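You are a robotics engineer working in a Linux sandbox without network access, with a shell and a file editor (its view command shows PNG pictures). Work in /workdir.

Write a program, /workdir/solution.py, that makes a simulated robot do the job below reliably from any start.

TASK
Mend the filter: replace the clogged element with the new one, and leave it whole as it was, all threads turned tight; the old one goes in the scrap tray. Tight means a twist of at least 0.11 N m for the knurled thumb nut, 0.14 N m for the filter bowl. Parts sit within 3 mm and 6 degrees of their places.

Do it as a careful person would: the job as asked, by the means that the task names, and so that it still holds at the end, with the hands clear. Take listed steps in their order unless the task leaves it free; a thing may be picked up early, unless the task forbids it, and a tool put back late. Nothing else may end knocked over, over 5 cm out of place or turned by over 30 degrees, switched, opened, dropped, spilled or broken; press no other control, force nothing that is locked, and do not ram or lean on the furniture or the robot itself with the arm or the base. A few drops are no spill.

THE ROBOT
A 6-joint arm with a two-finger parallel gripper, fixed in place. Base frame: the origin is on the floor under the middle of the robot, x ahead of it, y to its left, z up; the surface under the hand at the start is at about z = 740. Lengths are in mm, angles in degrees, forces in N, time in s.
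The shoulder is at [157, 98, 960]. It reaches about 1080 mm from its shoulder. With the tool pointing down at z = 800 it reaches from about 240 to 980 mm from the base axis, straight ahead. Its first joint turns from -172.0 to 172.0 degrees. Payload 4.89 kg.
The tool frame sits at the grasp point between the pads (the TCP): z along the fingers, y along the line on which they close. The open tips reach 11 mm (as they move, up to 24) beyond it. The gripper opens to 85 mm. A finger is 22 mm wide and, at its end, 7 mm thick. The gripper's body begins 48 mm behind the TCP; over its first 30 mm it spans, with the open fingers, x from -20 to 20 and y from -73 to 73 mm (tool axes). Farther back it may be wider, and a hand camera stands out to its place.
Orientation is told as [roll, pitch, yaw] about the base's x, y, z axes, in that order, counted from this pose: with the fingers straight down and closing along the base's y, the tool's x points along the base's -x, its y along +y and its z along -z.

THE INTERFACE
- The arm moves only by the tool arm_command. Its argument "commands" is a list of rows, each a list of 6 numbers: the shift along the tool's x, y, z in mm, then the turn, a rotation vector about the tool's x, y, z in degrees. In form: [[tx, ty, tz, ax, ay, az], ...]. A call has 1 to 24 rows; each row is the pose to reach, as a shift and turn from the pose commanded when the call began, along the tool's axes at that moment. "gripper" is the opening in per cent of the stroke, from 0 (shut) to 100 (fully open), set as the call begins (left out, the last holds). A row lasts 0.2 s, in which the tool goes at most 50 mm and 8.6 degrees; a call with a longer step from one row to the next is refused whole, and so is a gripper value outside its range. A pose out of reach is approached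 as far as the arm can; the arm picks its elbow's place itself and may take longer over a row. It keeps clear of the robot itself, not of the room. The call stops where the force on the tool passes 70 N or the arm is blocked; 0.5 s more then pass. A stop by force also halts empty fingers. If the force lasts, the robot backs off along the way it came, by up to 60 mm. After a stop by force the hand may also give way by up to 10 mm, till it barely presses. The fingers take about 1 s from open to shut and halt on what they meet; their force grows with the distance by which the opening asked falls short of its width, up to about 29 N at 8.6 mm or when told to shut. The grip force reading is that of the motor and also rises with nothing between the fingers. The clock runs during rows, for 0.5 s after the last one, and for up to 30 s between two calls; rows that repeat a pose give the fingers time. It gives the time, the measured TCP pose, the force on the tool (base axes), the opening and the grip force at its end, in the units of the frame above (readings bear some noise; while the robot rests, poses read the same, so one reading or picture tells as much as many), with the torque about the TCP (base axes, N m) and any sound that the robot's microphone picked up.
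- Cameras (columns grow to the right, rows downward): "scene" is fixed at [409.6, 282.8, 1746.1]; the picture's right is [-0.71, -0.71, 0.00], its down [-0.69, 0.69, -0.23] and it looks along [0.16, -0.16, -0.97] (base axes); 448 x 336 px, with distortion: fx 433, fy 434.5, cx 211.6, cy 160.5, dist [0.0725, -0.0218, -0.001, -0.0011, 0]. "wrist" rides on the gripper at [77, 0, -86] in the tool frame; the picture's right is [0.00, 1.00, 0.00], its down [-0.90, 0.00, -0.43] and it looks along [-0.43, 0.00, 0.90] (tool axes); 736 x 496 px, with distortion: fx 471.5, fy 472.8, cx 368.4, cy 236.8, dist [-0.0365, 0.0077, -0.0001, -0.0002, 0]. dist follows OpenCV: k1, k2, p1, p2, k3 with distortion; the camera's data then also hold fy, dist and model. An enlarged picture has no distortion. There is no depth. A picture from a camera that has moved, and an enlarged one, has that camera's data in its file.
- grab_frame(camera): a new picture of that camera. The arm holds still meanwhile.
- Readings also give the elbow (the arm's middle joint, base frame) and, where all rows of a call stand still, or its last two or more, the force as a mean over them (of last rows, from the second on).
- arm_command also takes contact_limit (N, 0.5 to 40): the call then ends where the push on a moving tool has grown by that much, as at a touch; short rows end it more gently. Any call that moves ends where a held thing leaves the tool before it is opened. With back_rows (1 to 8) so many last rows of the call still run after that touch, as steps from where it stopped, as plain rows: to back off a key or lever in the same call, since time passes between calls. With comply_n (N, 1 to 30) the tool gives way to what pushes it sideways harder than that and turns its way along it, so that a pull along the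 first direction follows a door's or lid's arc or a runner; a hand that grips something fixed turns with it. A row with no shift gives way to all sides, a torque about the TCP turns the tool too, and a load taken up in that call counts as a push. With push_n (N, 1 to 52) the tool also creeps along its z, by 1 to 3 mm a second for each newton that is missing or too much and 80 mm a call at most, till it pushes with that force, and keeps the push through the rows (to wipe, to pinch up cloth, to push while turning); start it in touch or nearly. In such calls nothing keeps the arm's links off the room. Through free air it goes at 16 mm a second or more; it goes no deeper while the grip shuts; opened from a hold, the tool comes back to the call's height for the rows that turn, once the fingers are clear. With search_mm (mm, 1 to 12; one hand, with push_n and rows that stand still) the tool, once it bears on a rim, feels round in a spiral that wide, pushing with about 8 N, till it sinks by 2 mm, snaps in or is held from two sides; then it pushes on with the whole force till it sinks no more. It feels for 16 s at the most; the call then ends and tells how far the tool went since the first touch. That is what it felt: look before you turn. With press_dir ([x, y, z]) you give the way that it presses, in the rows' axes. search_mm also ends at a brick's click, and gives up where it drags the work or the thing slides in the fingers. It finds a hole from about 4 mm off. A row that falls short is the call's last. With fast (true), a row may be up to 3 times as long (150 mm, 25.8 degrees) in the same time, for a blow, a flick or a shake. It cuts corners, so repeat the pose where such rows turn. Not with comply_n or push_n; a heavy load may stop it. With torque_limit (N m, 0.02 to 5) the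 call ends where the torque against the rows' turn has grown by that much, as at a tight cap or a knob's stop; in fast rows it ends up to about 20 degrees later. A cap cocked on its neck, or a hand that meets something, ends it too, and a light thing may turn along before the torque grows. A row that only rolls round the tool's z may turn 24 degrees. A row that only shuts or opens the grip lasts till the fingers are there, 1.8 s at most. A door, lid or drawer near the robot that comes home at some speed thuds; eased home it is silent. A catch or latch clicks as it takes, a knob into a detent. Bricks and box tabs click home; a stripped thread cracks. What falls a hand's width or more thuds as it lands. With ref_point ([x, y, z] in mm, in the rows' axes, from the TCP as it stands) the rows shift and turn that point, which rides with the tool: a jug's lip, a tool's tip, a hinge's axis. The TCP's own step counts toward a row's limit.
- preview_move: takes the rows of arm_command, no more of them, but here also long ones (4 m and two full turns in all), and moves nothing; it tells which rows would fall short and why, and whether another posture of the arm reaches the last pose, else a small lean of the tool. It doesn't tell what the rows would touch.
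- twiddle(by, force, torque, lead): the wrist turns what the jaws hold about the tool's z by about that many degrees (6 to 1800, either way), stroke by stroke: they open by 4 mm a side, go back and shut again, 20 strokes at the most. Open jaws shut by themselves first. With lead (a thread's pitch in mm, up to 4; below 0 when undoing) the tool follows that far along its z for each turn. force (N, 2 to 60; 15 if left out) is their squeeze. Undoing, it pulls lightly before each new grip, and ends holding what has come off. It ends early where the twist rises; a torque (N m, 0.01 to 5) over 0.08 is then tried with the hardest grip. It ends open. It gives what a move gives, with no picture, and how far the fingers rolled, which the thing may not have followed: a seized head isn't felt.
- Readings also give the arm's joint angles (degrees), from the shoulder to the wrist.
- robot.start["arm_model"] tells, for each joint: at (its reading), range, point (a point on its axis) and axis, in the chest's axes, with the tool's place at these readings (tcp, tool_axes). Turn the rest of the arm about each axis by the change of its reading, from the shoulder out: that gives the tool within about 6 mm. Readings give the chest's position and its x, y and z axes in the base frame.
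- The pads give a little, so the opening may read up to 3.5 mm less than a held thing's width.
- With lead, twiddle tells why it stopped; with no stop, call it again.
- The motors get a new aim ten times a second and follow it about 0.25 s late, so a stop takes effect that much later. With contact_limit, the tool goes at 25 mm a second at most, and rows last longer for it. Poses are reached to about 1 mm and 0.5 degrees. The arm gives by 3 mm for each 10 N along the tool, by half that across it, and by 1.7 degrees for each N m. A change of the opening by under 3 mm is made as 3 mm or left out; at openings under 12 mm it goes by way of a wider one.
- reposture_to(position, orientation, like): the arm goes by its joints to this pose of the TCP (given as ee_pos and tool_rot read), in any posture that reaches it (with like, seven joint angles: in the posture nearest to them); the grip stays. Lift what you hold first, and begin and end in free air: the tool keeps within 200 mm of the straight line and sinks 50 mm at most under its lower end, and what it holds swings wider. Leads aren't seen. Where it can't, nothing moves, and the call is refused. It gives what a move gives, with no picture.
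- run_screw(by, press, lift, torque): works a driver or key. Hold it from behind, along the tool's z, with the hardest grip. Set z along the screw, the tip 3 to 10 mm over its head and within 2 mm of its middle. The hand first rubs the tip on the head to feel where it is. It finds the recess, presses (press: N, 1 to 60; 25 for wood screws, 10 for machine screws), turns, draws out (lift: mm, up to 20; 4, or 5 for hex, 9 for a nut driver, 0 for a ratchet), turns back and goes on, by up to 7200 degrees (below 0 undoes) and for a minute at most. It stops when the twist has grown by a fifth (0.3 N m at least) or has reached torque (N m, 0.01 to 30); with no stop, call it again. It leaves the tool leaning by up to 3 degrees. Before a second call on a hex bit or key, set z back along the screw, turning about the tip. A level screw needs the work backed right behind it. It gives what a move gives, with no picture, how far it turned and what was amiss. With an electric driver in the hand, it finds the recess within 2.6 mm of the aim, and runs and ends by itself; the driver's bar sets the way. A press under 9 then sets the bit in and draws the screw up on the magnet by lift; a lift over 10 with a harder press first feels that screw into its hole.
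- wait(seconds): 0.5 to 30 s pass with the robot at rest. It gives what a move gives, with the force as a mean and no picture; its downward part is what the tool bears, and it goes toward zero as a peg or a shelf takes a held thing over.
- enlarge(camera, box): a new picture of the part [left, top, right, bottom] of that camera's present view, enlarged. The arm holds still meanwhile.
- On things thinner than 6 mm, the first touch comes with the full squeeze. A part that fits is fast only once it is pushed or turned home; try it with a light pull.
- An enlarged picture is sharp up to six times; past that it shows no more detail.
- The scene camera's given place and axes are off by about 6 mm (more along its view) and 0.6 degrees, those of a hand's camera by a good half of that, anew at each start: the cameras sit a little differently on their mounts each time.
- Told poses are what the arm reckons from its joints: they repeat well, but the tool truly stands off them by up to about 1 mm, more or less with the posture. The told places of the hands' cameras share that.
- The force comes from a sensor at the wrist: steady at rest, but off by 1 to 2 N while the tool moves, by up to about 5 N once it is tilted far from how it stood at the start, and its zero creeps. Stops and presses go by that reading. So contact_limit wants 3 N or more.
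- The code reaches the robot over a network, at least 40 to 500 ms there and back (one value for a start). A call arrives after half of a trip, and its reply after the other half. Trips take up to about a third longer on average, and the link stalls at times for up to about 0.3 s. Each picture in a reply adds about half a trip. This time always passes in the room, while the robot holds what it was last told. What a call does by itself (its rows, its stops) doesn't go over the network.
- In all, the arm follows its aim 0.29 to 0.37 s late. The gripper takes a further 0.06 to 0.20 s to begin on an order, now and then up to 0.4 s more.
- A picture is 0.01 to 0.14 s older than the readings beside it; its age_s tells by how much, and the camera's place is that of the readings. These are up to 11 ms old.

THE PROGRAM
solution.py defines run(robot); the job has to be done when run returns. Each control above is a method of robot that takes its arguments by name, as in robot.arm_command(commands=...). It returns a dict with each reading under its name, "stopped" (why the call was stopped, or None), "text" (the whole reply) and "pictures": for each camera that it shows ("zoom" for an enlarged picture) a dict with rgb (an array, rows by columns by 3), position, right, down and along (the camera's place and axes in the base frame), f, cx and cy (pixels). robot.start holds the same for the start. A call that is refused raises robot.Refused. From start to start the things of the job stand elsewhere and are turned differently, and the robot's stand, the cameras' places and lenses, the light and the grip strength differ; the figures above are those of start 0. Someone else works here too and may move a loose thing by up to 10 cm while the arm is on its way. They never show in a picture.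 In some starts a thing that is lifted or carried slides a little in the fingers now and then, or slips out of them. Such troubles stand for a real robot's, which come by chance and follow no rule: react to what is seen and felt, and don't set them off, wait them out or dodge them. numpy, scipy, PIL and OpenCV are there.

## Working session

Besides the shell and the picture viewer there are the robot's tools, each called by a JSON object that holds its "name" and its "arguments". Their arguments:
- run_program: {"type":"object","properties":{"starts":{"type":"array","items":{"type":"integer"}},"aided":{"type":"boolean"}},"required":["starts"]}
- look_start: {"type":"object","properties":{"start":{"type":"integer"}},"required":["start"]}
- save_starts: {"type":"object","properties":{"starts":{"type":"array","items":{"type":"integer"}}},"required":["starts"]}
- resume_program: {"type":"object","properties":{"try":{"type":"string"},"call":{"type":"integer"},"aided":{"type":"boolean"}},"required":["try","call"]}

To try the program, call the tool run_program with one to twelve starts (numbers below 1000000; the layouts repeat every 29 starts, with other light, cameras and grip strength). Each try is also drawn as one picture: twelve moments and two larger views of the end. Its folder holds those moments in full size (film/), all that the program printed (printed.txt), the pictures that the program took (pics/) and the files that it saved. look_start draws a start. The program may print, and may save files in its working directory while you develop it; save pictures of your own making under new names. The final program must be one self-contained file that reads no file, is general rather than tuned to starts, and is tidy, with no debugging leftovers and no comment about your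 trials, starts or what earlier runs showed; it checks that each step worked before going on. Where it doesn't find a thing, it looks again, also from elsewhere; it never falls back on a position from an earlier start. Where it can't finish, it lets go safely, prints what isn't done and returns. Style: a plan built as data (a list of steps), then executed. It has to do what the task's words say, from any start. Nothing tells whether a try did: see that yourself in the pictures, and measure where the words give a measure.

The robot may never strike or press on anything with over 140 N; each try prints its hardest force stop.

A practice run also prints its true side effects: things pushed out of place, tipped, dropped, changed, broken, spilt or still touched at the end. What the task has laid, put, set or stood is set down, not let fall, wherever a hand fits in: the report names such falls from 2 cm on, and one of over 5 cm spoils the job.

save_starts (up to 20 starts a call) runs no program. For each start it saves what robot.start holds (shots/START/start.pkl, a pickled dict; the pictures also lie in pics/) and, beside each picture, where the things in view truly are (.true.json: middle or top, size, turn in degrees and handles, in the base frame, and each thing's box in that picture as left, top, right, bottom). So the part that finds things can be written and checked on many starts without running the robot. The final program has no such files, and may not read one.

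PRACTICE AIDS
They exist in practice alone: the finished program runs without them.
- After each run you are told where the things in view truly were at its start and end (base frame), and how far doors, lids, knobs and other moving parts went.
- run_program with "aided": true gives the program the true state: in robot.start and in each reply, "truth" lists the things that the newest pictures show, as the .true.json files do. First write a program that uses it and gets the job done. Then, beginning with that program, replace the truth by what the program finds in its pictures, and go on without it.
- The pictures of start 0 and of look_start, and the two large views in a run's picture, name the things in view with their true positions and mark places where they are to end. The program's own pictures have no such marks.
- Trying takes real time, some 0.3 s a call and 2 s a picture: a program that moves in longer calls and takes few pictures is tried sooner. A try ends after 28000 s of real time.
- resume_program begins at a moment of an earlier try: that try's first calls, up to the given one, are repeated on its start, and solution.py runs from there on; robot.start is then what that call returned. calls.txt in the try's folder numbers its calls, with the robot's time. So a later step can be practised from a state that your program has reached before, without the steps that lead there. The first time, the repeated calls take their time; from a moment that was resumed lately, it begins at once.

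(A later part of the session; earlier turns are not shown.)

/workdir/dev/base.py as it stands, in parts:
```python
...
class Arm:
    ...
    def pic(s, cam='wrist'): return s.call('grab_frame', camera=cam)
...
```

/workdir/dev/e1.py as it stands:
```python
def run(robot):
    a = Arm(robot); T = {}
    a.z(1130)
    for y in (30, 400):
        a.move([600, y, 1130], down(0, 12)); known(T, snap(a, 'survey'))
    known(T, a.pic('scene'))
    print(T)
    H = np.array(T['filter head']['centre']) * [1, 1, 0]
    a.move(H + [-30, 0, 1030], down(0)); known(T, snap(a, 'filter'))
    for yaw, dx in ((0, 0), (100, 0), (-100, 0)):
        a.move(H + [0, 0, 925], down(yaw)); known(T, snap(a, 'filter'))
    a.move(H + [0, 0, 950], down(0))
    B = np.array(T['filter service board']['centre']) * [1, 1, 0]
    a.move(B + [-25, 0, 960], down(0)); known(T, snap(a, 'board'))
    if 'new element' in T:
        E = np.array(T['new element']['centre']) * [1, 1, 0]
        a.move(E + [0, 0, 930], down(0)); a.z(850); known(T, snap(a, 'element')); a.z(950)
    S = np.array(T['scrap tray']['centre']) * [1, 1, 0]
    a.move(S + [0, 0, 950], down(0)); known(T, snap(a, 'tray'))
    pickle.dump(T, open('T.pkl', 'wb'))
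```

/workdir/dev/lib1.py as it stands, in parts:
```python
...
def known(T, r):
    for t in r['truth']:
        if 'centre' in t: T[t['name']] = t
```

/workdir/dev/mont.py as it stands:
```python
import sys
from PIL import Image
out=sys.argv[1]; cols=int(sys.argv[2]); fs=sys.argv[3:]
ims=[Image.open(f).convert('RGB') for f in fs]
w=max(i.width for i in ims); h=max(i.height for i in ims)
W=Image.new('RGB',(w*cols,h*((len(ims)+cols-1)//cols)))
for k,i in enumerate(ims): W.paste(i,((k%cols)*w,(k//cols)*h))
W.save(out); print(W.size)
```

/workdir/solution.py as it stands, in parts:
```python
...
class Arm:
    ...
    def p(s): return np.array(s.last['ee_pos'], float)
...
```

{"name": "run_program", "arguments": {"starts": [1,3,4,6,7,9,13,14,15,17,21,24], "aided": true}}

```text
start 1: the program crashed; ended at 5 s after 3 calls; force stops 0; side effects: none; picture: runs/012_start1/film.png
truly, at the start (base frame, mm): filter head middle [707.0, 168.0, 796.0], turned -80.0 degrees; new element middle [733.0, 416.0, 773.0], turned 15.0 degrees; filter bowl middle [707.0, 168.0, 833.0], turned -80.0 degrees; bowl guard middle [707.0, 168.0, 828.0], turned -80.0 degrees; scrap tray top [710.0, -13.0, 744.0], turned -128.0 degrees
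truly, at the end (base frame, mm): filter head middle [707.0, 168.0, 796.0], turned -80.0 degrees; new element middle [733.0, 416.0, 773.0], turned 15.0 degrees; filter bowl middle [707.0, 168.0, 833.0], turned -80.0 degrees; bowl guard middle [707.0, 168.0, 828.0], turned -80.0 degrees; clogged element middle [707.0, 168.0, 815.0], turned -80.0 degrees; scrap tray top [710.0, -13.0, 744.0], turned -128.0 degrees; scrap tray middle [710.0, -13.0, 752.0], turned -128.0 degrees
Traceback (most recent call last):
  File "solution.py", line 121, in run
    a.move([600, y, 1130], down(0, 12)); known(T, snap(a, 'survey'))
                                                  ~~~~^^^^^^^^^^^^^
  File "solution.py", line 111, in snap
    pickle.dump(dict(pic=pic, tag=tag, p=r['ee_pos'], rot=r['tool_rot'], w=r['gripper_width'], truth=r.get('truth')), open(f'snap_{_k[0]:03d}_{tag}.pkl', 'wb'))
                                         ~^^^^^^^^^^
KeyError: 'ee_pos'

start 3: the program crashed; ended at 3 s after 3 calls; force stops 0; side effects: none; picture: runs/012_start3/film.png
truly, at the start (base frame, mm): filter head middle [880.0, 155.0, 796.0], turned -72.0 degrees; new element middle [869.0, 302.0, 754.0], turned 17.0 degrees; filter bowl middle [880.0, 155.0, 833.0], turned -72.0 degrees; bowl guard middle [880.0, 155.0, 828.0], turned -72.0 degrees; scrap tray top [744.0, -21.0, 744.0], turned -91.0 degrees; scrap tray middle [744.0, -21.0, 752.0], turned -91.0 degrees
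truly, at the end (base frame, mm): filter head middle [880.0, 155.0, 796.0], turned -72.0 degrees; new element middle [869.0, 302.0, 754.0], turned 17.0 degrees; filter bowl middle [880.0, 155.0, 833.0], turned -72.0 degrees; bowl guard middle [880.0, 155.0, 828.0], turned -72.0 degrees; clogged element middle [880.0, 155.0, 815.0], turned -72.0 degrees; scrap tray top [744.0, -21.0, 744.0], turned -91.0 degrees; scrap tray middle [744.0, -21.0, 752.0], turned -91.0 degrees
Traceback (most recent call last):
  File "solution.py", line 121, in run
    a.move([600, y, 1130], down(0, 12)); known(T, snap(a, 'survey'))
                                                  ~~~~^^^^^^^^^^^^^
  File "solution.py", line 111, in snap
    pickle.dump(dict(pic=pic, tag=tag, p=r['ee_pos'], rot=r['tool_rot'], w=r['gripper_width'], truth=r.get('truth')), open(f'snap_{_k[0]:03d}_{tag}.pkl', 'wb'))
                                         ~^^^^^^^^^^
KeyError: 'ee_pos'

start 4: the program crashed; ended at 4 s after 3 calls; force stops 0; side effects: none; picture: runs/012_start4/film.png
truly, at the start (base frame, mm): filter head middle [754.0, 212.0, 796.0], turned -74.0 degrees; new element middle [832.0, 442.0, 773.0], turned 162.0 degrees; filter bowl middle [754.0, 212.0, 833.0], turned -74.0 degrees; bowl guard middle [754.0, 212.0, 828.0], turned -74.0 degrees; clogged element middle [754.0, 212.0, 815.0], turned -74.0 degrees; scrap tray top [777.0, 13.0, 744.0], turned -126.0 degrees; scrap tray middle [777.0, 13.0, 752.0], turned -126.0 degrees
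truly, at the end (base frame, mm): filter head middle [754.0, 212.0, 796.0], turned -74.0 degrees; new element middle [832.0, 442.0, 773.0], turned 162.0 degrees; filter bowl middle [754.0, 212.0, 833.0], turned -74.0 degrees; bowl guard middle [754.0, 212.0, 828.0], turned -74.0 degrees; clogged element middle [754.0, 212.0, 815.0], turned -74.0 degrees; scrap tray top [777.0, 13.0, 744.0], turned -126.0 degrees; scrap tray middle [777.0, 13.0, 752.0], turned -126.0 degrees
Traceback (most recent call last):
  File "solution.py", line 121, in run
    a.move([600, y, 1130], down(0, 12)); known(T, snap(a, 'survey'))
                                                  ~~~~^^^^^^^^^^^^^
  File "solution.py", line 111, in snap
    pickle.dump(dict(pic=pic, tag=tag, p=r['ee_pos'], rot=r['tool_rot'], w=r['gripper_width'], truth=r.get('truth')), open(f'snap_{_k[0]:03d}_{tag}.pkl', 'wb'))
                                         ~^^^^^^^^^^
KeyError: 'ee_pos'

start 6: the program crashed; ended at 3 s after 3 calls; force stops 0; side effects: none; picture: runs/012_start6/film.png
truly, at the start (base frame, mm): filter head middle [746.0, 55.0, 796.0], turned -34.0 degrees; new element middle [690.0, 359.0, 773.0], turned 17.0 degrees; filter bowl middle [746.0, 55.0, 833.0], turned -34.0 degrees; bowl guard middle [746.0, 55.0, 828.0], turned -34.0 degrees; clogged element middle [746.0, 55.0, 815.0], turned -34.0 degrees; scrap tray top [710.0, -106.0, 744.0], turned -95.0 degrees; scrap tray middle [710.0, -106.0, 752.0], turned -95.0 degrees; filter service board middle [740.0, 342.0, 747.0], turned -90.0 degrees
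truly, at the end (base frame, mm): filter head middle [746.0, 55.0, 796.0], turned -34.0 degrees; new element middle [690.0, 359.0, 773.0], turned 17.0 degrees; knurled thumb nut middle [746.0, 55.0, 851.0], turned -34.0 degrees; filter bowl middle [746.0, 55.0, 833.0], turned -34.0 degrees; bowl guard middle [746.0, 55.0, 828.0], turned -34.0 degrees; clogged element middle [746.0, 55.0, 815.0], turned -34.0 degrees; scrap tray top [710.0, -106.0, 744.0], turned -95.0 degrees; scrap tray middle [710.0, -106.0, 752.0], turned -95.0 degrees
Traceback (most recent call last):
  File "solution.py", line 121, in run
    a.move([600, y, 1130], down(0, 12)); known(T, snap(a, 'survey'))
                                                  ~~~~^^^^^^^^^^^^^
  File "solution.py", line 111, in snap
    pickle.dump(dict(pic=pic, tag=tag, p=r['ee_pos'], rot=r['tool_rot'], w=r['gripper_width'], truth=r.get('truth')), open(f'snap_{_k[0]:03d}_{tag}.pkl', 'wb'))
                                         ~^^^^^^^^^^
KeyError: 'ee_pos'

start 7: the program crashed; ended at 4 s after 3 calls; force stops 0; side effects: none; picture: runs/012_start7/film.png
truly, at the start (base frame, mm): filter head middle [704.0, 112.0, 796.0], turned -118.0 degrees; new element middle [614.0, 310.0, 773.0], turned 46.0 degrees; filter bowl middle [704.0, 112.0, 833.0], turned -118.0 degrees; bowl guard middle [704.0, 112.0, 828.0], turned -118.0 degrees; scrap tray top [678.0, -65.0, 744.0], turned -84.0 degrees; scrap tray middle [678.0, -65.0, 752.0], turned -84.0 degrees
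truly, at the end (base frame, mm): filter head middle [704.0, 112.0, 796.0], turned -118.0 degrees; new element middle [614.0, 310.0, 773.0], turned 46.0 degrees; knurled thumb nut middle [704.0, 112.0, 851.0], turned -118.0 degrees; filter bowl middle [704.0, 112.0, 833.0], turned -118.0 degrees; bowl guard middle [704.0, 112.0, 828.0], turned -118.0 degrees; scrap tray top [678.0, -65.0, 744.0], turned -84.0 degrees; scrap tray middle [678.0, -65.0, 752.0], turned -84.0 degrees
Traceback (most recent call last):
  File "solution.py", line 121, in run
    a.move([600, y, 1130], down(0, 12)); known(T, snap(a, 'survey'))
                                                  ~~~~^^^^^^^^^^^^^
  File "solution.py", line 111, in snap
    pickle.dump(dict(pic=pic, tag=tag, p=r['ee_pos'], rot=r['tool_rot'], w=r['gripper_width'], truth=r.get('truth')), open(f'snap_{_k[0]:03d}_{tag}.pkl', 'wb'))
                                         ~^^^^^^^^^^
KeyError: 'ee_pos'

start 9: the program crashed; ended at 3 s after 3 calls; force stops 0; side effects: none; picture: runs/012_start9/film.png
truly, at the start (base frame, mm): filter head middle [664.0, 225.0, 796.0], turned -78.0 degrees; new element middle [665.0, 405.0, 754.0], turned -170.0 degrees; filter bowl middle [664.0, 225.0, 833.0], turned -78.0 degrees; bowl guard middle [664.0, 225.0, 828.0], turned -78.0 degrees; clogged element middle [664.0, 225.0, 815.0], turned -78.0 degrees; scrap tray top [673.0, 47.0, 744.0], turned -75.0 degrees; scrap tray middle [673.0, 47.0, 752.0], turned -75.0 degrees
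truly, at the end (base frame, mm): filter head middle [664.0, 225.0, 796.0], turned -78.0 degrees; new element middle [665.0, 405.0, 754.0], turned -170.0 degrees; filter bowl middle [664.0, 225.0, 833.0], turned -78.0 degrees; bowl guard middle [664.0, 225.0, 828.0], turned -78.0 degrees; clogged element middle [664.0, 225.0, 815.0], turned -78.0 degrees; scrap tray top [673.0, 47.0, 744.0], turned -75.0 degrees; scrap tray middle [673.0, 47.0, 752.0], turned -75.0 degrees
Traceback (most recent call last):
  File "solution.py", line 121, in run
    a.move([600, y, 1130], down(0, 12)); known(T, snap(a, 'survey'))
                                                  ~~~~^^^^^^^^^^^^^
  File "solution.py", line 111, in snap
    pickle.dump(dict(pic=pic, tag=tag, p=r['ee_pos'], rot=r['tool_rot'], w=r['gripper_width'], truth=r.get('truth')), open(f'snap_{_k[0]:03d}_{tag}.pkl', 'wb'))
                                         ~^^^^^^^^^^
KeyError: 'ee_pos'

start 13: the program crashed; ended at 3 s after 3 calls; force stops 0; side effects: none; picture: runs/012_start13/film.png
truly, at the start (base frame, mm): filter head middle [760.0, 70.0, 796.0], turned -156.0 degrees; new element middle [769.0, 242.0, 754.0], turned 59.0 degrees; filter bowl middle [760.0, 70.0, 833.0], turned -156.0 degrees; bowl guard middle [760.0, 70.0, 828.0], turned -156.0 degrees; clogged element middle [760.0, 70.0, 815.0], turned -156.0 degrees; scrap tray top [667.0, -82.0, 744.0], turned -101.0 degrees; scrap tray middle [667.0, -82.0, 752.0], turned -101.0 degrees
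truly, at the end (base frame, mm): filter head middle [760.0, 70.0, 796.0], turned -156.0 degrees; new element middle [769.0, 242.0, 754.0], turned 59.0 degrees; knurled thumb nut middle [760.0, 70.0, 851.0], turned -156.0 degrees; filter bowl middle [760.0, 70.0, 833.0], turned -156.0 degrees; bowl guard middle [760.0, 70.0, 828.0], turned -156.0 degrees; clogged element middle [760.0, 70.0, 815.0], turned -156.0 degrees; scrap tray top [667.0, -82.0, 744.0], turned -101.0 degrees; scrap tray middle [667.0, -82.0, 752.0], turned -101.0 degrees
Traceback (most recent call last):
  File "solution.py", line 121, in run
    a.move([600, y, 1130], down(0, 12)); known(T, snap(a, 'survey'))
                                                  ~~~~^^^^^^^^^^^^^
  File "solution.py", line 111, in snap
    pickle.dump(dict(pic=pic, tag=tag, p=r['ee_pos'], rot=r['tool_rot'], w=r['gripper_width'], truth=r.get('truth')), open(f'snap_{_k[0]:03d}_{tag}.pkl', 'wb'))
                                         ~^^^^^^^^^^
KeyError: 'ee_pos'

start 14: the program crashed; ended at 5 s after 3 calls; force stops 0; side effects: none; picture: runs/012_start14/film.png
truly, at the start (base frame, mm): filter head middle [547.0, 214.0, 796.0], turned -102.0 degrees; new element middle [658.0, 360.0, 773.0], turned 148.0 degrees; baffle disc middle [547.0, 214.0, 839.0], turned -102.0 degrees; filter bowl middle [547.0, 214.0, 833.0], turned -102.0 degrees; bowl guard middle [547.0, 214.0, 828.0], turned -102.0 degrees; clogged element middle [547.0, 214.0, 815.0], turned -102.0 degrees; scrap tray top [593.0, 6.0, 744.0], turned -92.0 degrees
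truly, at the end (base frame, mm): filter head middle [547.0, 214.0, 796.0], turned -102.0 degrees; new element middle [658.0, 360.0, 773.0], turned 148.0 degrees; knurled thumb nut middle [547.0, 214.0, 851.0], turned -102.0 degrees; filter bowl middle [547.0, 214.0, 833.0], turned -102.0 degrees; bowl guard middle [547.0, 214.0, 828.0], turned -102.0 degrees; clogged element middle [547.0, 214.0, 815.0], turned -102.0 degrees; scrap tray top [593.0, 6.0, 744.0], turned -92.0 degrees; scrap tray middle [593.0, 6.0, 752.0], turned -92.0 degrees; air filter leaflet middle [898.0, 165.0, 873.0], turned -81.0 degrees
Traceback (most recent call last):
  File "solution.py", line 121, in run
    a.move([600, y, 1130], down(0, 12)); known(T, snap(a, 'survey'))
                                                  ~~~~^^^^^^^^^^^^^
  File "solution.py", line 111, in snap
    pickle.dump(dict(pic=pic, tag=tag, p=r['ee_pos'], rot=r['tool_rot'], w=r['gripper_width'], truth=r.get('truth')), open(f'snap_{_k[0]:03d}_{tag}.pkl', 'wb'))
                                         ~^^^^^^^^^^
KeyError: 'ee_pos'

start 15: the program crashed; ended at 4 s after 3 calls; force stops 0; side effects: none; picture: runs/012_start15/film.png
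truly, at the start (base frame, mm): filter head middle [698.0, 205.0, 796.0], turned -145.0 degrees; new element middle [737.0, 415.0, 759.0], turned 25.0 degrees; filter bowl middle [698.0, 205.0, 833.0], turned -145.0 degrees; bowl guard middle [698.0, 205.0, 828.0], turned -145.0 degrees; clogged element middle [698.0, 205.0, 815.0], turned -145.0 degrees; scrap tray top [640.0, 45.0, 744.0], turned -90.0 degrees; scrap tray middle [640.0, 45.0, 752.0], turned -90.0 degrees
truly, at the end (base frame, mm): filter head middle [698.0, 205.0, 796.0], turned -145.0 degrees; new element middle [737.0, 415.0, 759.0], turned 25.0 degrees; filter bowl middle [698.0, 205.0, 833.0], turned -145.0 degrees; bowl guard middle [698.0, 205.0, 828.0], turned -145.0 degrees; clogged element middle [698.0, 205.0, 815.0], turned -145.0 degrees; scrap tray top [640.0, 45.0, 744.0], turned -90.0 degrees; scrap tray middle [640.0, 45.0, 752.0], turned -90.0 degrees
Traceback (most recent call last):
  File "solution.py", line 121, in run
    a.move([600, y, 1130], down(0, 12)); known(T, snap(a, 'survey'))
                                                  ~~~~^^^^^^^^^^^^^
  File "solution.py", line 111, in snap
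    pickle.dump(dict(pic=pic, tag=tag, p=r['ee_pos'], rot=r['tool_rot'], w=r['gripper_width'], truth=r.get('truth')), open(f'snap_{_k[0]:03d}_{tag}.pkl', 'wb'))
                                         ~^^^^^^^^^^
KeyError: 'ee_pos'

start 17: the program crashed; ended at 3 s after 3 calls; force stops 0; side effects: none; picture: runs/012_start17/film.png
truly, at the start (base frame, mm): filter head middle [653.0, 126.0, 796.0], turned -83.0 degrees; new element middle [529.0, 338.0, 754.0], turned 73.0 degrees; knurled thumb nut middle [653.0, 126.0, 851.0], turned -83.0 degrees; filter bowl middle [653.0, 126.0, 833.0], turned -83.0 degrees; bowl guard middle [653.0, 126.0, 828.0], turned -83.0 degrees; clogged element middle [653.0, 126.0, 815.0], turned -83.0 degrees; scrap tray top [707.0, -77.0, 744.0], turned -102.0 degrees; filter service board middle [662.0, 375.0, 747.0], turned -107.0 degrees
truly, at the end (base frame, mm): filter head middle [653.0, 126.0, 796.0], turned -83.0 degrees; new element middle [529.0, 338.0, 754.0], turned 73.0 degrees; knurled thumb nut middle [653.0, 126.0, 851.0], turned -83.0 degrees; filter bowl middle [653.0, 126.0, 833.0], turned -83.0 degrees; bowl guard middle [653.0, 126.0, 828.0], turned -83.0 degrees; scrap tray top [707.0, -77.0, 744.0], turned -102.0 degrees; scrap tray middle [707.0, -77.0, 752.0], turned -102.0 degrees
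Traceback (most recent call last):
  File "solution.py", line 121, in run
    a.move([600, y, 1130], down(0, 12)); known(T, snap(a, 'survey'))
                                                  ~~~~^^^^^^^^^^^^^
  File "solution.py", line 111, in snap
    pickle.dump(dict(pic=pic, tag=tag, p=r['ee_pos'], rot=r['tool_rot'], w=r['gripper_width'], truth=r.get('truth')), open(f'snap_{_k[0]:03d}_{tag}.pkl', 'wb'))
                                         ~^^^^^^^^^^
KeyError: 'ee_pos'

start 21: the program crashed; ended at 5 s after 3 calls; force stops 0; side effects: none; picture: runs/012_start21/film.png
truly, at the start (base frame, mm): filter head middle [689.0, 236.0, 796.0], turned -87.0 degrees; new element middle [627.0, 518.0, 754.0], turned 64.0 degrees; filter bowl middle [689.0, 236.0, 833.0], turned -87.0 degrees; bowl guard middle [689.0, 236.0, 828.0], turned -87.0 degrees; scrap tray top [697.0, 69.0, 744.0], turned -82.0 degrees
truly, at the end (base frame, mm): filter head middle [689.0, 236.0, 796.0], turned -87.0 degrees; new element middle [627.0, 518.0, 754.0], turned 64.0 degrees; knurled thumb nut middle [689.0, 236.0, 851.0], turned -87.0 degrees; filter bowl middle [689.0, 236.0, 833.0], turned -87.0 degrees; bowl guard middle [689.0, 236.0, 828.0], turned -87.0 degrees; scrap tray top [697.0, 69.0, 744.0], turned -82.0 degrees; scrap tray middle [697.0, 69.0, 752.0], turned -82.0 degrees
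Traceback (most recent call last):
  File "solution.py", line 121, in run
    a.move([600, y, 1130], down(0, 12)); known(T, snap(a, 'survey'))
                                                  ~~~~^^^^^^^^^^^^^
  File "solution.py", line 111, in snap
    pickle.dump(dict(pic=pic, tag=tag, p=r['ee_pos'], rot=r['tool_rot'], w=r['gripper_width'], truth=r.get('truth')), open(f'snap_{_k[0]:03d}_{tag}.pkl', 'wb'))
                                         ~^^^^^^^^^^
KeyError: 'ee_pos'

start 24: the program crashed; ended at 3 s after 3 calls; force stops 0; side effects: none; picture: runs/012_start24/film.png
truly, at the start (base frame, mm): filter head middle [812.0, 264.0, 796.0], turned -106.0 degrees; new element middle [646.0, 403.0, 754.0], turned 87.0 degrees; filter bowl middle [812.0, 264.0, 833.0], turned -106.0 degrees; bowl guard middle [812.0, 264.0, 828.0], turned -106.0 degrees; clogged element middle [812.0, 264.0, 815.0], turned -106.0 degrees; scrap tray top [713.0, 100.0, 744.0], turned -91.0 degrees; scrap tray middle [713.0, 100.0, 752.0], turned -91.0 degrees
truly, at the end (base frame, mm): filter head middle [812.0, 264.0, 796.0], turned -106.0 degrees; new element middle [646.0, 403.0, 754.0], turned 87.0 degrees; filter bowl middle [812.0, 264.0, 833.0], turned -106.0 degrees; bowl guard middle [812.0, 264.0, 828.0], turned -106.0 degrees; scrap tray top [713.0, 100.0, 744.0], turned -91.0 degrees; scrap tray middle [713.0, 100.0, 752.0], turned -91.0 degrees
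Traceback (most recent call last):
  File "solution.py", line 121, in run
    a.move([600, y, 1130], down(0, 12)); known(T, snap(a, 'survey'))
                                                  ~~~~^^^^^^^^^^^^^
  File "solution.py", line 111, in snap
    pickle.dump(dict(pic=pic, tag=tag, p=r['ee_pos'], rot=r['tool_rot'], w=r['gripper_width'], truth=r.get('truth')), open(f'snap_{_k[0]:03d}_{tag}.pkl', 'wb'))
                                         ~^^^^^^^^^^
KeyError: 'ee_pos'
```

```bash
cd /workdir; ls runs | tail -13; ls runs/012*
```

```text
011_start0
012_start1
012_start13
012_start14
012_start15
012_start17
012_start21
012_start24
012_start3
012_start4
012_start6
012_start7
012_start9
runs/012_start1:
calls.txt
film
film.png
pics
printed.txt
solution.py

runs/012_start13:
calls.txt
film
film.png
pics
printed.txt
solution.py

runs/012_start14:
calls.txt
film
film.png
pics
printed.txt
solution.py

runs/012_start15:
calls.txt
film
film.png
pics
printed.txt
solution.py

runs/012_start17:
calls.txt
film
film.png
pics
printed.txt
solution.py

runs/012_start21:
calls.txt
film
film.png
pics
printed.txt
solution.py

runs/012_start24:
calls.txt
film
film.png
pics
printed.txt
solution.py

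runs/012_start3:
calls.txt
film
film.png
pics
printed.txt
solution.py

runs/012_start4:
calls.txt
film
film.png
pics
printed.txt
solution.py

runs/012_start6:
calls.txt
film
film.png
pics
printed.txt
solution.py

runs/012_start7:
calls.txt
film
film.png
pics
printed.txt
solution.py

runs/012_start9:
calls.txt
film
film.png
pics
printed.txt
solution.py
```

```bash
cd /workdir && sed -i "s/p=r\['ee_pos'\], rot=r\['tool_rot'\], w=r\['gripper_width'\], truth/p=a.last['ee_pos'], rot=a.last['tool_rot'], w=a.last['gripper_width'], truth/" dev/lib1.py && python3 - <<'E'
s=open('/workdir/dev/e1.py').read()
s=s.replace("    known(T, a.pic('scene'))\n    print(T)\n","    known(T, robot.start)\n")
s=s.replace("B = np.array(T['filter service board']['centre']) * [1, 1, 0]","B = np.array(T.get('filter service board', T.get('new element'))['centre']) * [1, 1, 0]")
open('/workdir/dev/e1.py','w').write(s)
E
(cat dev/base.py dev/lib1.py dev/e1.py; echo "VERB=False") > solution.py; rm -rf runs/012_*
```

```text
(no output)
```

{"name": "run_program", "arguments": {"starts": [3], "aided": true}}

```text
start 3: the program ran to its end; ended at 32 s after 22 calls; force stops 0; side effects: none; picture: runs/013_start3/film.png
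truly, at the start (base frame, mm): filter head middle [880.0, 155.0, 796.0], turned -72.0 degrees; new element middle [869.0, 302.0, 754.0], turned 17.0 degrees; filter bowl middle [880.0, 155.0, 833.0], turned -72.0 degrees; bowl guard middle [880.0, 155.0, 828.0], turned -72.0 degrees; scrap tray top [744.0, -21.0, 744.0], turned -91.0 degrees; scrap tray middle [744.0, -21.0, 752.0], turned -91.0 degrees
truly, at the end (base frame, mm): filter head middle [880.0, 155.0, 796.0], turned -72.0 degrees; new element middle [869.0, 302.0, 754.0], turned 17.0 degrees; filter bowl middle [880.0, 155.0, 833.0], turned -72.0 degrees; bowl guard middle [880.0, 155.0, 828.0], turned -72.0 degrees; scrap tray top [744.0, -21.0, 744.0], turned -91.0 degrees; scrap tray middle [744.0, -21.0, 752.0], turned -91.0 degrees; air filter leaflet middle [1103.0, 218.0, 873.0], turned -101.0 degrees
```

```bash
cd /workdir; D=$(ls -d runs/* | tail -1); ls $D;  cd $D/pics; python3 /workdir/dev/mont.py /workdir/pics/m.png 3 $(ls *.png | grep -v 000_ ); python3 -c "
from PIL import Image
i=Image.open('/workdir/pics/m.png'); i.resize((i.width*2//3,i.height*2//3)).save('/workdir/pics/m.png')"
```

```text
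T.pkl
calls.txt
film
film.png
pics
printed.txt
snap_000_survey.pkl
snap_001_survey.pkl
snap_002_filter.pkl
snap_003_filter.pkl
snap_004_filter.pkl
snap_005_filter.pkl
snap_006_board.pkl
snap_007_element.pkl
snap_008_tray.pkl
solution.py
(2208, 1488)
```

View /workdir/pics/m.png

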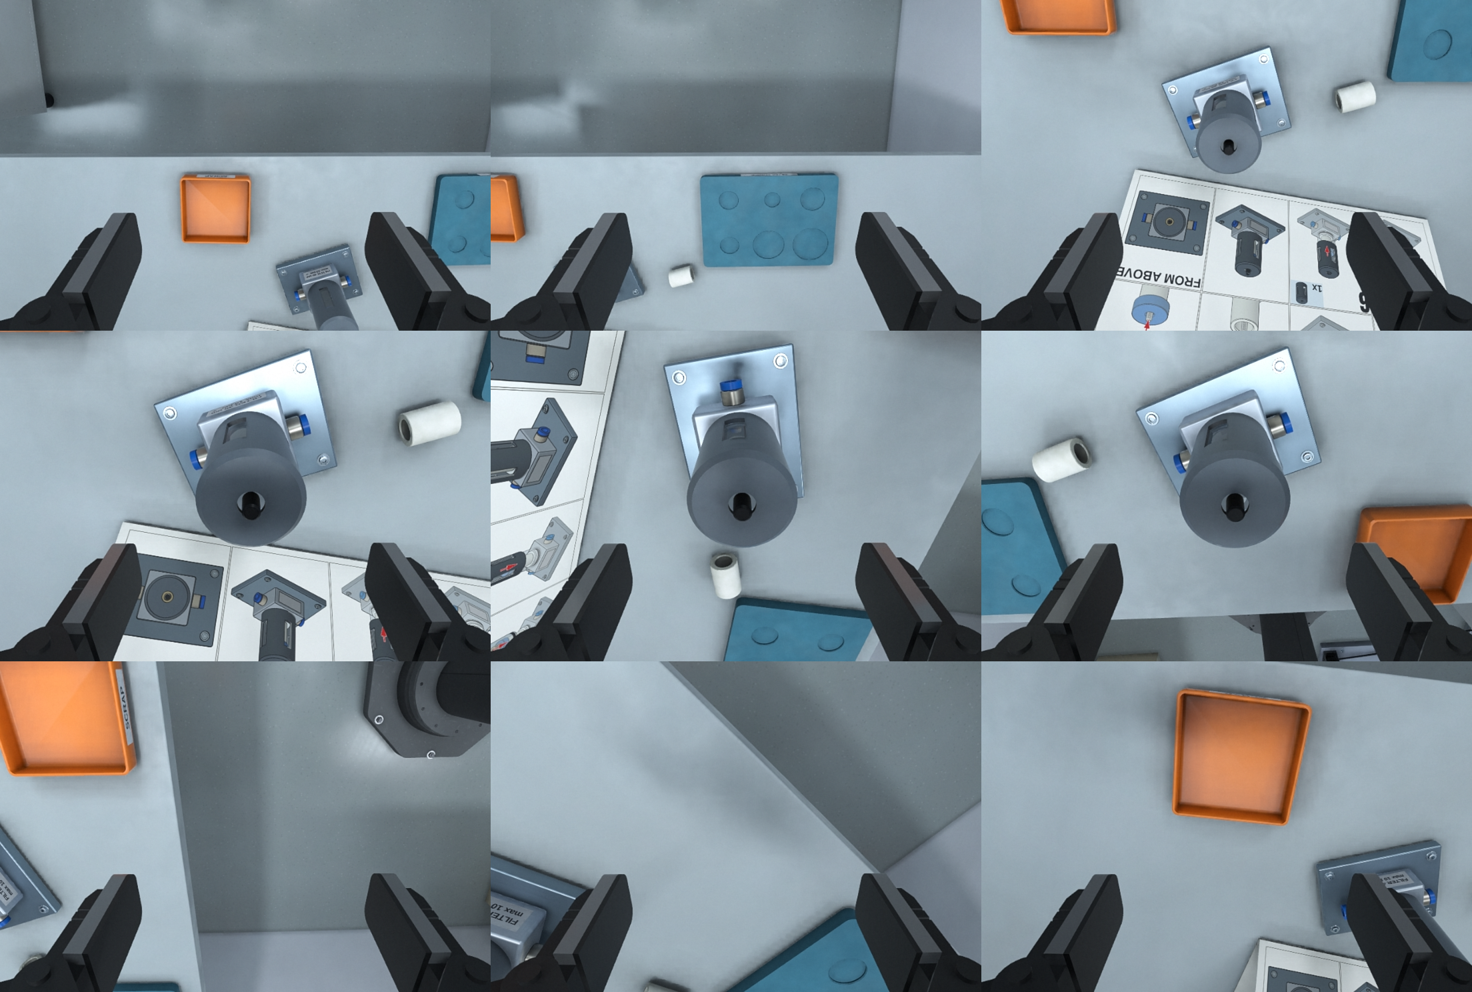

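```bash
cd /workdir && cat > dev/p0_head.py <<'E'
import itertools
from dataclasses import dataclass, field

import cv2
import numpy as np
from scipy.spatial.transform import Rotation

UP = np.array([0.0, 0.0, 1.0])
TOOL_DOWN = np.diag([-1.0, 1.0, -1.0])


class Trouble(Exception):
    """A step did not work out."""


class Slipped(Trouble):
    """The part in the hand is no longer there."""


def turn(axes, degrees):
    return Rotation.from_euler(axes, degrees, degrees=True).as_matrix()


def spin(vector):
    return Rotation.from_rotvec(vector).as_matrix()


def tool_axes(yaw, pitch=0.0):
    """Tool axes for a heading and a lean; a lean below zero lowers the hand camera."""
    return turn("yz", [pitch, yaw]) @ TOOL_DOWN


def at_height(point, z):
    return np.array([point[0], point[1], z], float)


def flat_distance(a, b):
    return float(np.hypot(a[0] - b[0], a[1] - b[1]))


def heading(vector):
    return float(np.degrees(np.arctan2(vector[1], vector[0])))


def wrap(angle):
    return (angle + 180.0) % 360.0 - 180.0


def unit(vector):
    return vector / np.maximum(np.linalg.norm(vector, axis=-1, keepdims=True), 1e-9)

E
cat > dev/p1_arm.py <<'E'

# ---------------------------------------------------------------- the arm

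STROKE = 85.0
GIVE = np.array([0.15, 0.15, 0.3])      # mm per newton, tool axes
MAX_ROWS = 24


def tip_reach(opening):
    """How far the fingertips stand beyond the TCP."""
    return float(np.interp(opening, [0, 22, 28, 36, 46, 56, 70, 85],
                           [23.8, 24.1, 23.7, 23.0, 21.7, 19.8, 16.3, 11.0]))


class Arm:
    """Absolute moves on top of arm_command, which takes steps from the commanded pose."""

    def __init__(self, robot):
        self.robot = robot
        self.reading = robot.start
        self.holding = False
        self.zero = self.raw_force
        self.aim, self.aim_axes = self.position, self.axes

    @property
    def position(self):
        return np.array(self.reading["ee_pos"], float)

    @property
    def axes(self):
        return turn("xyz", self.reading["tool_rot"]) @ TOOL_DOWN

    @property
    def opening(self):
        return self.reading["gripper_width"]

    @property
    def raw_force(self):
        return np.array(self.reading.get("mean force", self.reading["contact_force"]), float)

    @property
    def force(self):
        return self.raw_force - self.zero

    @property
    def wrist(self):
        return self.reading["joint angles"][-1]

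    @property
    def yaw(self):
        """The tool's heading, counted on past half a turn as the wrist joint is."""
        rough = self.reading["joint angles"][0] - self.wrist
        return rough + wrap(heading(self.aim_axes[:, 1]) - 90.0 - rough)

    @property
    def pitch(self):
        along = turn("z", -self.yaw) @ self.aim_axes[:, 2]
        return float(np.degrees(np.arctan2(-along[0], -along[2])))

    def wrist_at(self, point, yaw):
        """About where the wrist joint would stand for this place and heading."""
        swing = wrap(heading(point) - heading(self.position))
        return self.reading["joint angles"][0] + swing - yaw

    def tare(self):
        self.zero = self.raw_force

    def send(self, rows, **options):
        """Run rows, keep track of the commanded pose, and return why they were stopped."""
        if "opening" in options:
            options["gripper"] = float(np.clip(100.0 * options.pop("opening") / STROKE, 0, 100))
        rows = np.array(rows, float)
        self.reading = self.robot.arm_command(commands=rows.tolist(), **options)
        stopped = self.reading["stopped"]
        aim = self.aim + self.aim_axes @ rows[-1, :3]
        aim_axes = self.aim_axes @ spin(np.radians(rows[-1, 3:]))
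        load = self.axes.T @ self.force
        loaded = np.linalg.norm(load) > 1.5 and self.axes[2, 2] < -0.99
        felt = self.position - self.axes @ (GIVE * load) * loaded
        trust = 1.0 if stopped or "push_n" in options or np.linalg.norm(felt - aim) > 3 else 0.5
        self.aim = aim + trust * (felt - aim)
        self.aim_axes = aim_axes @ spin(trust * Rotation.from_matrix(aim_axes.T @ self.axes).as_rotvec())
        if self.holding and (self.opening < self.holding - 6.0 or "left the tool" in (stopped or "")):
            self.holding = False
            raise Slipped("the part left the fingers")
        return stopped

    def move(self, point, yaw=None, pitch=None, step=45.0, rest=0, **options):
        """Go straight to a pose, in rows of at most `step` mm. True if something stopped it."""
        goal = np.array([*point, self.yaw if yaw is None else yaw, self.pitch if pitch is None else pitch])
        while True:
            start = np.array([*self.aim, self.yaw, self.pitch])
            way = goal - start
            count = int(np.ceil(max(np.linalg.norm(way[:3]) / step, np.linalg.norm(way[3:]) / 7.8, 1)))
            rows = []
            for k in range(1, min(count, MAX_ROWS - rest) + 1):
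                pose = start + way * k / count
                twist = Rotation.from_matrix(self.aim_axes.T @ tool_axes(*pose[3:])).as_rotvec(degrees=True)
                rows.append([*self.aim_axes.T @ (pose[:3] - self.aim), *twist])
            last = len(rows) == count
            stopped = self.send(rows + rows[-1:] * rest * last, **options)
            if stopped or last:
                return bool(stopped)

    def to_height(self, z, **options):
        return self.move(at_height(self.aim, z), **options)

    def grip(self, opening):
        self.send([[0] * 6], opening=opening)

    def roll(self, degrees, rise=0.0, step=23.0, **options):
        """Turn about the tool's axis (above zero: anticlockwise from above) while rising."""
        count = int(np.ceil(max(abs(degrees) / step, 1)))
        rows = [[0, 0, -rise * k / count, 0, 0, -degrees * k / count] for k in range(1, count + 1)]
        return bool(self.send([[0] * 6] * ("opening" in options) + rows, **options))

    def picture(self, camera="wrist"):
        return self.robot.grab_frame(camera=camera)["pictures"][camera]

E
cat > dev/spy.py <<'E'

# ---- development wrapper: logs calls, keeps pictures with truth
import pickle as _pk, time as _time, traceback as _tb
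class Spy:
    SKIP=('clock','ee_pos','tool_rot','contact_force','torque','gripper_width','grip_force','joint angles','elbow','chest position','chest axes',"joints allow a turn about the tool's z of",'mean force')
    def __init__(s, robot):
        s.r = robot; s.start = robot.start; s.Refused = robot.Refused; s.last = robot.start; s.n = 0; s.tag = ''
        s.f = open('log.txt', 'w'); s.T = {}; s.note(robot.start)
    def say(s, *a): print(*a, file=s.f, flush=True)
    def note(s, r):
        for t in r.get('truth') or []:
            if 'centre' not in t: continue
            o = s.T.get(t['name'])
            if o is None or np.abs(np.subtract(o['centre'], t['centre'])).max() > 0.5 or o['tilt'] != t['tilt']:
                s.say('      TRUE', t['name'], *[int(v) for v in t['centre']], 'yaw', int(t['yaw']), 'tilt', t['tilt'])
            s.T[t['name']] = t
    def __getattr__(s, name):
        def call(**k):
            r = getattr(s.r, name)(**k); s.n += 1
            if 'ee_pos' in r:
                s.last = r
                s.say(s.n, f"t{r['clock']:.0f}", *r['ee_pos'], 'r', *r['tool_rot'], 'F', *np.round(r.get('mean force', r['contact_force']), 1), 'T', r['torque'][2], 'w', r['gripper_width'],
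                      *[l.split('; the commanded')[0].replace('the force on the tool changed by as much as was asked', 'touch') for l in r['text'].split('\n') if l.split(':')[0] not in s.SKIP])
            for cam, pic in r['pictures'].items():
                pic = dict(pic); pic['png'] = cv2.imencode('.png', pic.pop('rgb'))[1]
                _pk.dump(dict(pic=pic, tag=s.tag, p=s.last['ee_pos'], rot=s.last['tool_rot'], w=s.last['gripper_width'], truth=r.get('truth'), T=dict(s.T)), open(f'snap_{s.n:03d}_{s.tag or cam}.pkl', 'wb'))
                s.say(s.n, 'PIC', cam, s.tag)
            s.note(r)
            return r
        return call
E
cat > dev/e1.py <<'E'
def run(robot):
    s = Spy(robot); a = Arm(s); T = s.T
    def snap(tag, cam='wrist'):
        s.tag = tag; return a.picture(cam)
    a.to_height(1130)
    blob = None
    for y in (30, 400):
        a.move([640, y, 1130], 0, 5, rest=1); p = snap('survey')
    im = p['rgb'].astype(float) + 3
    v, u = np.nonzero((im[..., 0] / im[..., 1] < 0.66) & (im[..., 2] / im[..., 1] < 1.5) & (im[..., 1] > 40))
    d = np.array(p['along']) + np.array(p['right']) * (np.median(u) - p['cx']) / p['f'] + np.array(p['down']) * (np.median(v) - p['cy']) / p['f']
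    B = p['position'] + d * (754 - p['position'][2]) / d[2]
    H = T['filter head']['centre']
    a.move(at_height(H, 1030) + [-30, 0, 0], 0, 0, rest=1); snap('filter')
    for yaw in (-90, 90, 0):
        a.move(at_height(H, 925), yaw, 0, rest=1); snap('filter')
    a.move(at_height(B, 960) + [-25, 0, 0], 0, rest=1); snap('board')
    if 'new element' in T:
        E = T['new element']['centre']
        a.move(at_height(E, 930)); a.to_height(850, rest=1); snap('element'); a.to_height(950)
    a.move(at_height(T['scrap tray']['centre'], 950), rest=1); snap('tray')
    _pk.dump(T, open('T.pkl', 'wb'))
E
cat dev/p0_head.py dev/p1_arm.py dev/spy.py dev/e1.py > solution.py
```

```text
(no output)
```

{"name": "run_program", "arguments": {"starts": [0], "aided": true}}

```text
start 0: the program ran to its end; ended at 34 s after 22 calls; force stops 0; side effects: none; picture: runs/014_start0/film.png
truly, at the start (base frame, mm): filter head middle [686.0, 140.0, 796.0], turned -121.0 degrees; new element middle [534.0, 428.0, 773.0], turned -107.0 degrees; filter bowl middle [686.0, 140.0, 833.0], turned -121.0 degrees; bowl guard middle [686.0, 140.0, 828.0], turned -121.0 degrees; scrap tray top [549.0, -48.0, 744.0], turned -78.0 degrees; scrap tray middle [549.0, -48.0, 752.0], turned -78.0 degrees
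truly, at the end (base frame, mm): filter head middle [686.0, 140.0, 796.0], turned -121.0 degrees; new element middle [534.0, 428.0, 773.0], turned -107.0 degrees; baffle disc middle [686.0, 140.0, 839.0], turned -121.0 degrees; filter bowl middle [686.0, 140.0, 833.0], turned -121.0 degrees; bowl guard middle [686.0, 140.0, 828.0], turned -121.0 degrees; clogged element middle [686.0, 140.0, 815.0], turned -121.0 degrees; scrap tray top [549.0, -48.0, 744.0], turned -78.0 degrees; scrap tray middle [549.0, -48.0, 752.0], turned -78.0 degrees
```

```bash
cd /workdir; D=$(ls -d runs/* | tail -1); grep -v TRUE $D/log.txt
```

```text
1 t1 520.3 -269.4 1129.9 r -0.1 -0.1 0.0 F -0.1 0.1 -0.6 T -0.02 w 85.2
2 t4 640.3 29.7 1130.3 r 0.1 5.0 -0.2 F -0.2 -0.1 0.5 T -0.01 w 85.2
3 PIC wrist survey
4 t7 639.3 400.3 1130.7 r 0.1 4.9 -0.2 F 0.3 0.2 0.0 T -0.01 w 85.2
5 PIC wrist survey
6 t10 656.4 139.8 1030.6 r 0.0 0.2 0.2 F 0.5 0.9 0.5 T 0.01 w 85.2
7 PIC wrist filter
8 t13 686.3 139.9 925.0 r 0.2 0.1 -90.0 F 0.3 -0.2 0.6 T -0.01 w 85.2
9 PIC wrist filter
10 t19 686.4 140.0 925.2 r 0.1 -0.1 82.4 F 0.3 -0.2 0.0 T -0.02 w 85.2
11 t20 686.4 140.0 925.2 r 0.1 -0.1 90.1 F 0.3 -0.5 0.1 T 0.0 w 85.2
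12 PIC wrist filter
13 t24 686.3 140.1 925.2 r 0.0 -0.2 -0.1 F 0.1 -0.2 0.3 T 0.02 w 85.2
14 PIC wrist filter
15 t26 563.2 416.6 959.0 r 0.0 -0.2 0.0 F 0.3 -0.5 0.2 T -0.02 w 85.2
16 PIC wrist board
17 t28 533.5 427.4 929.7 r -0.1 -0.1 0.0 F 0.2 -0.7 0.2 T 0.0 w 85.2
18 t29 533.8 427.2 850.3 r -0.1 0.0 0.0 F 0.2 0.4 0.6 T 0.01 w 85.2
19 PIC wrist element
20 t31 533.4 427.0 949.4 r 0.0 -0.1 0.0 F 0.1 -0.4 -0.6 T -0.02 w 85.2
21 t34 549.8 -48.1 950.6 r -0.1 0.0 0.0 F 0.2 0.3 -0.2 T 0.0 w 85.2
22 PIC wrist tray
```

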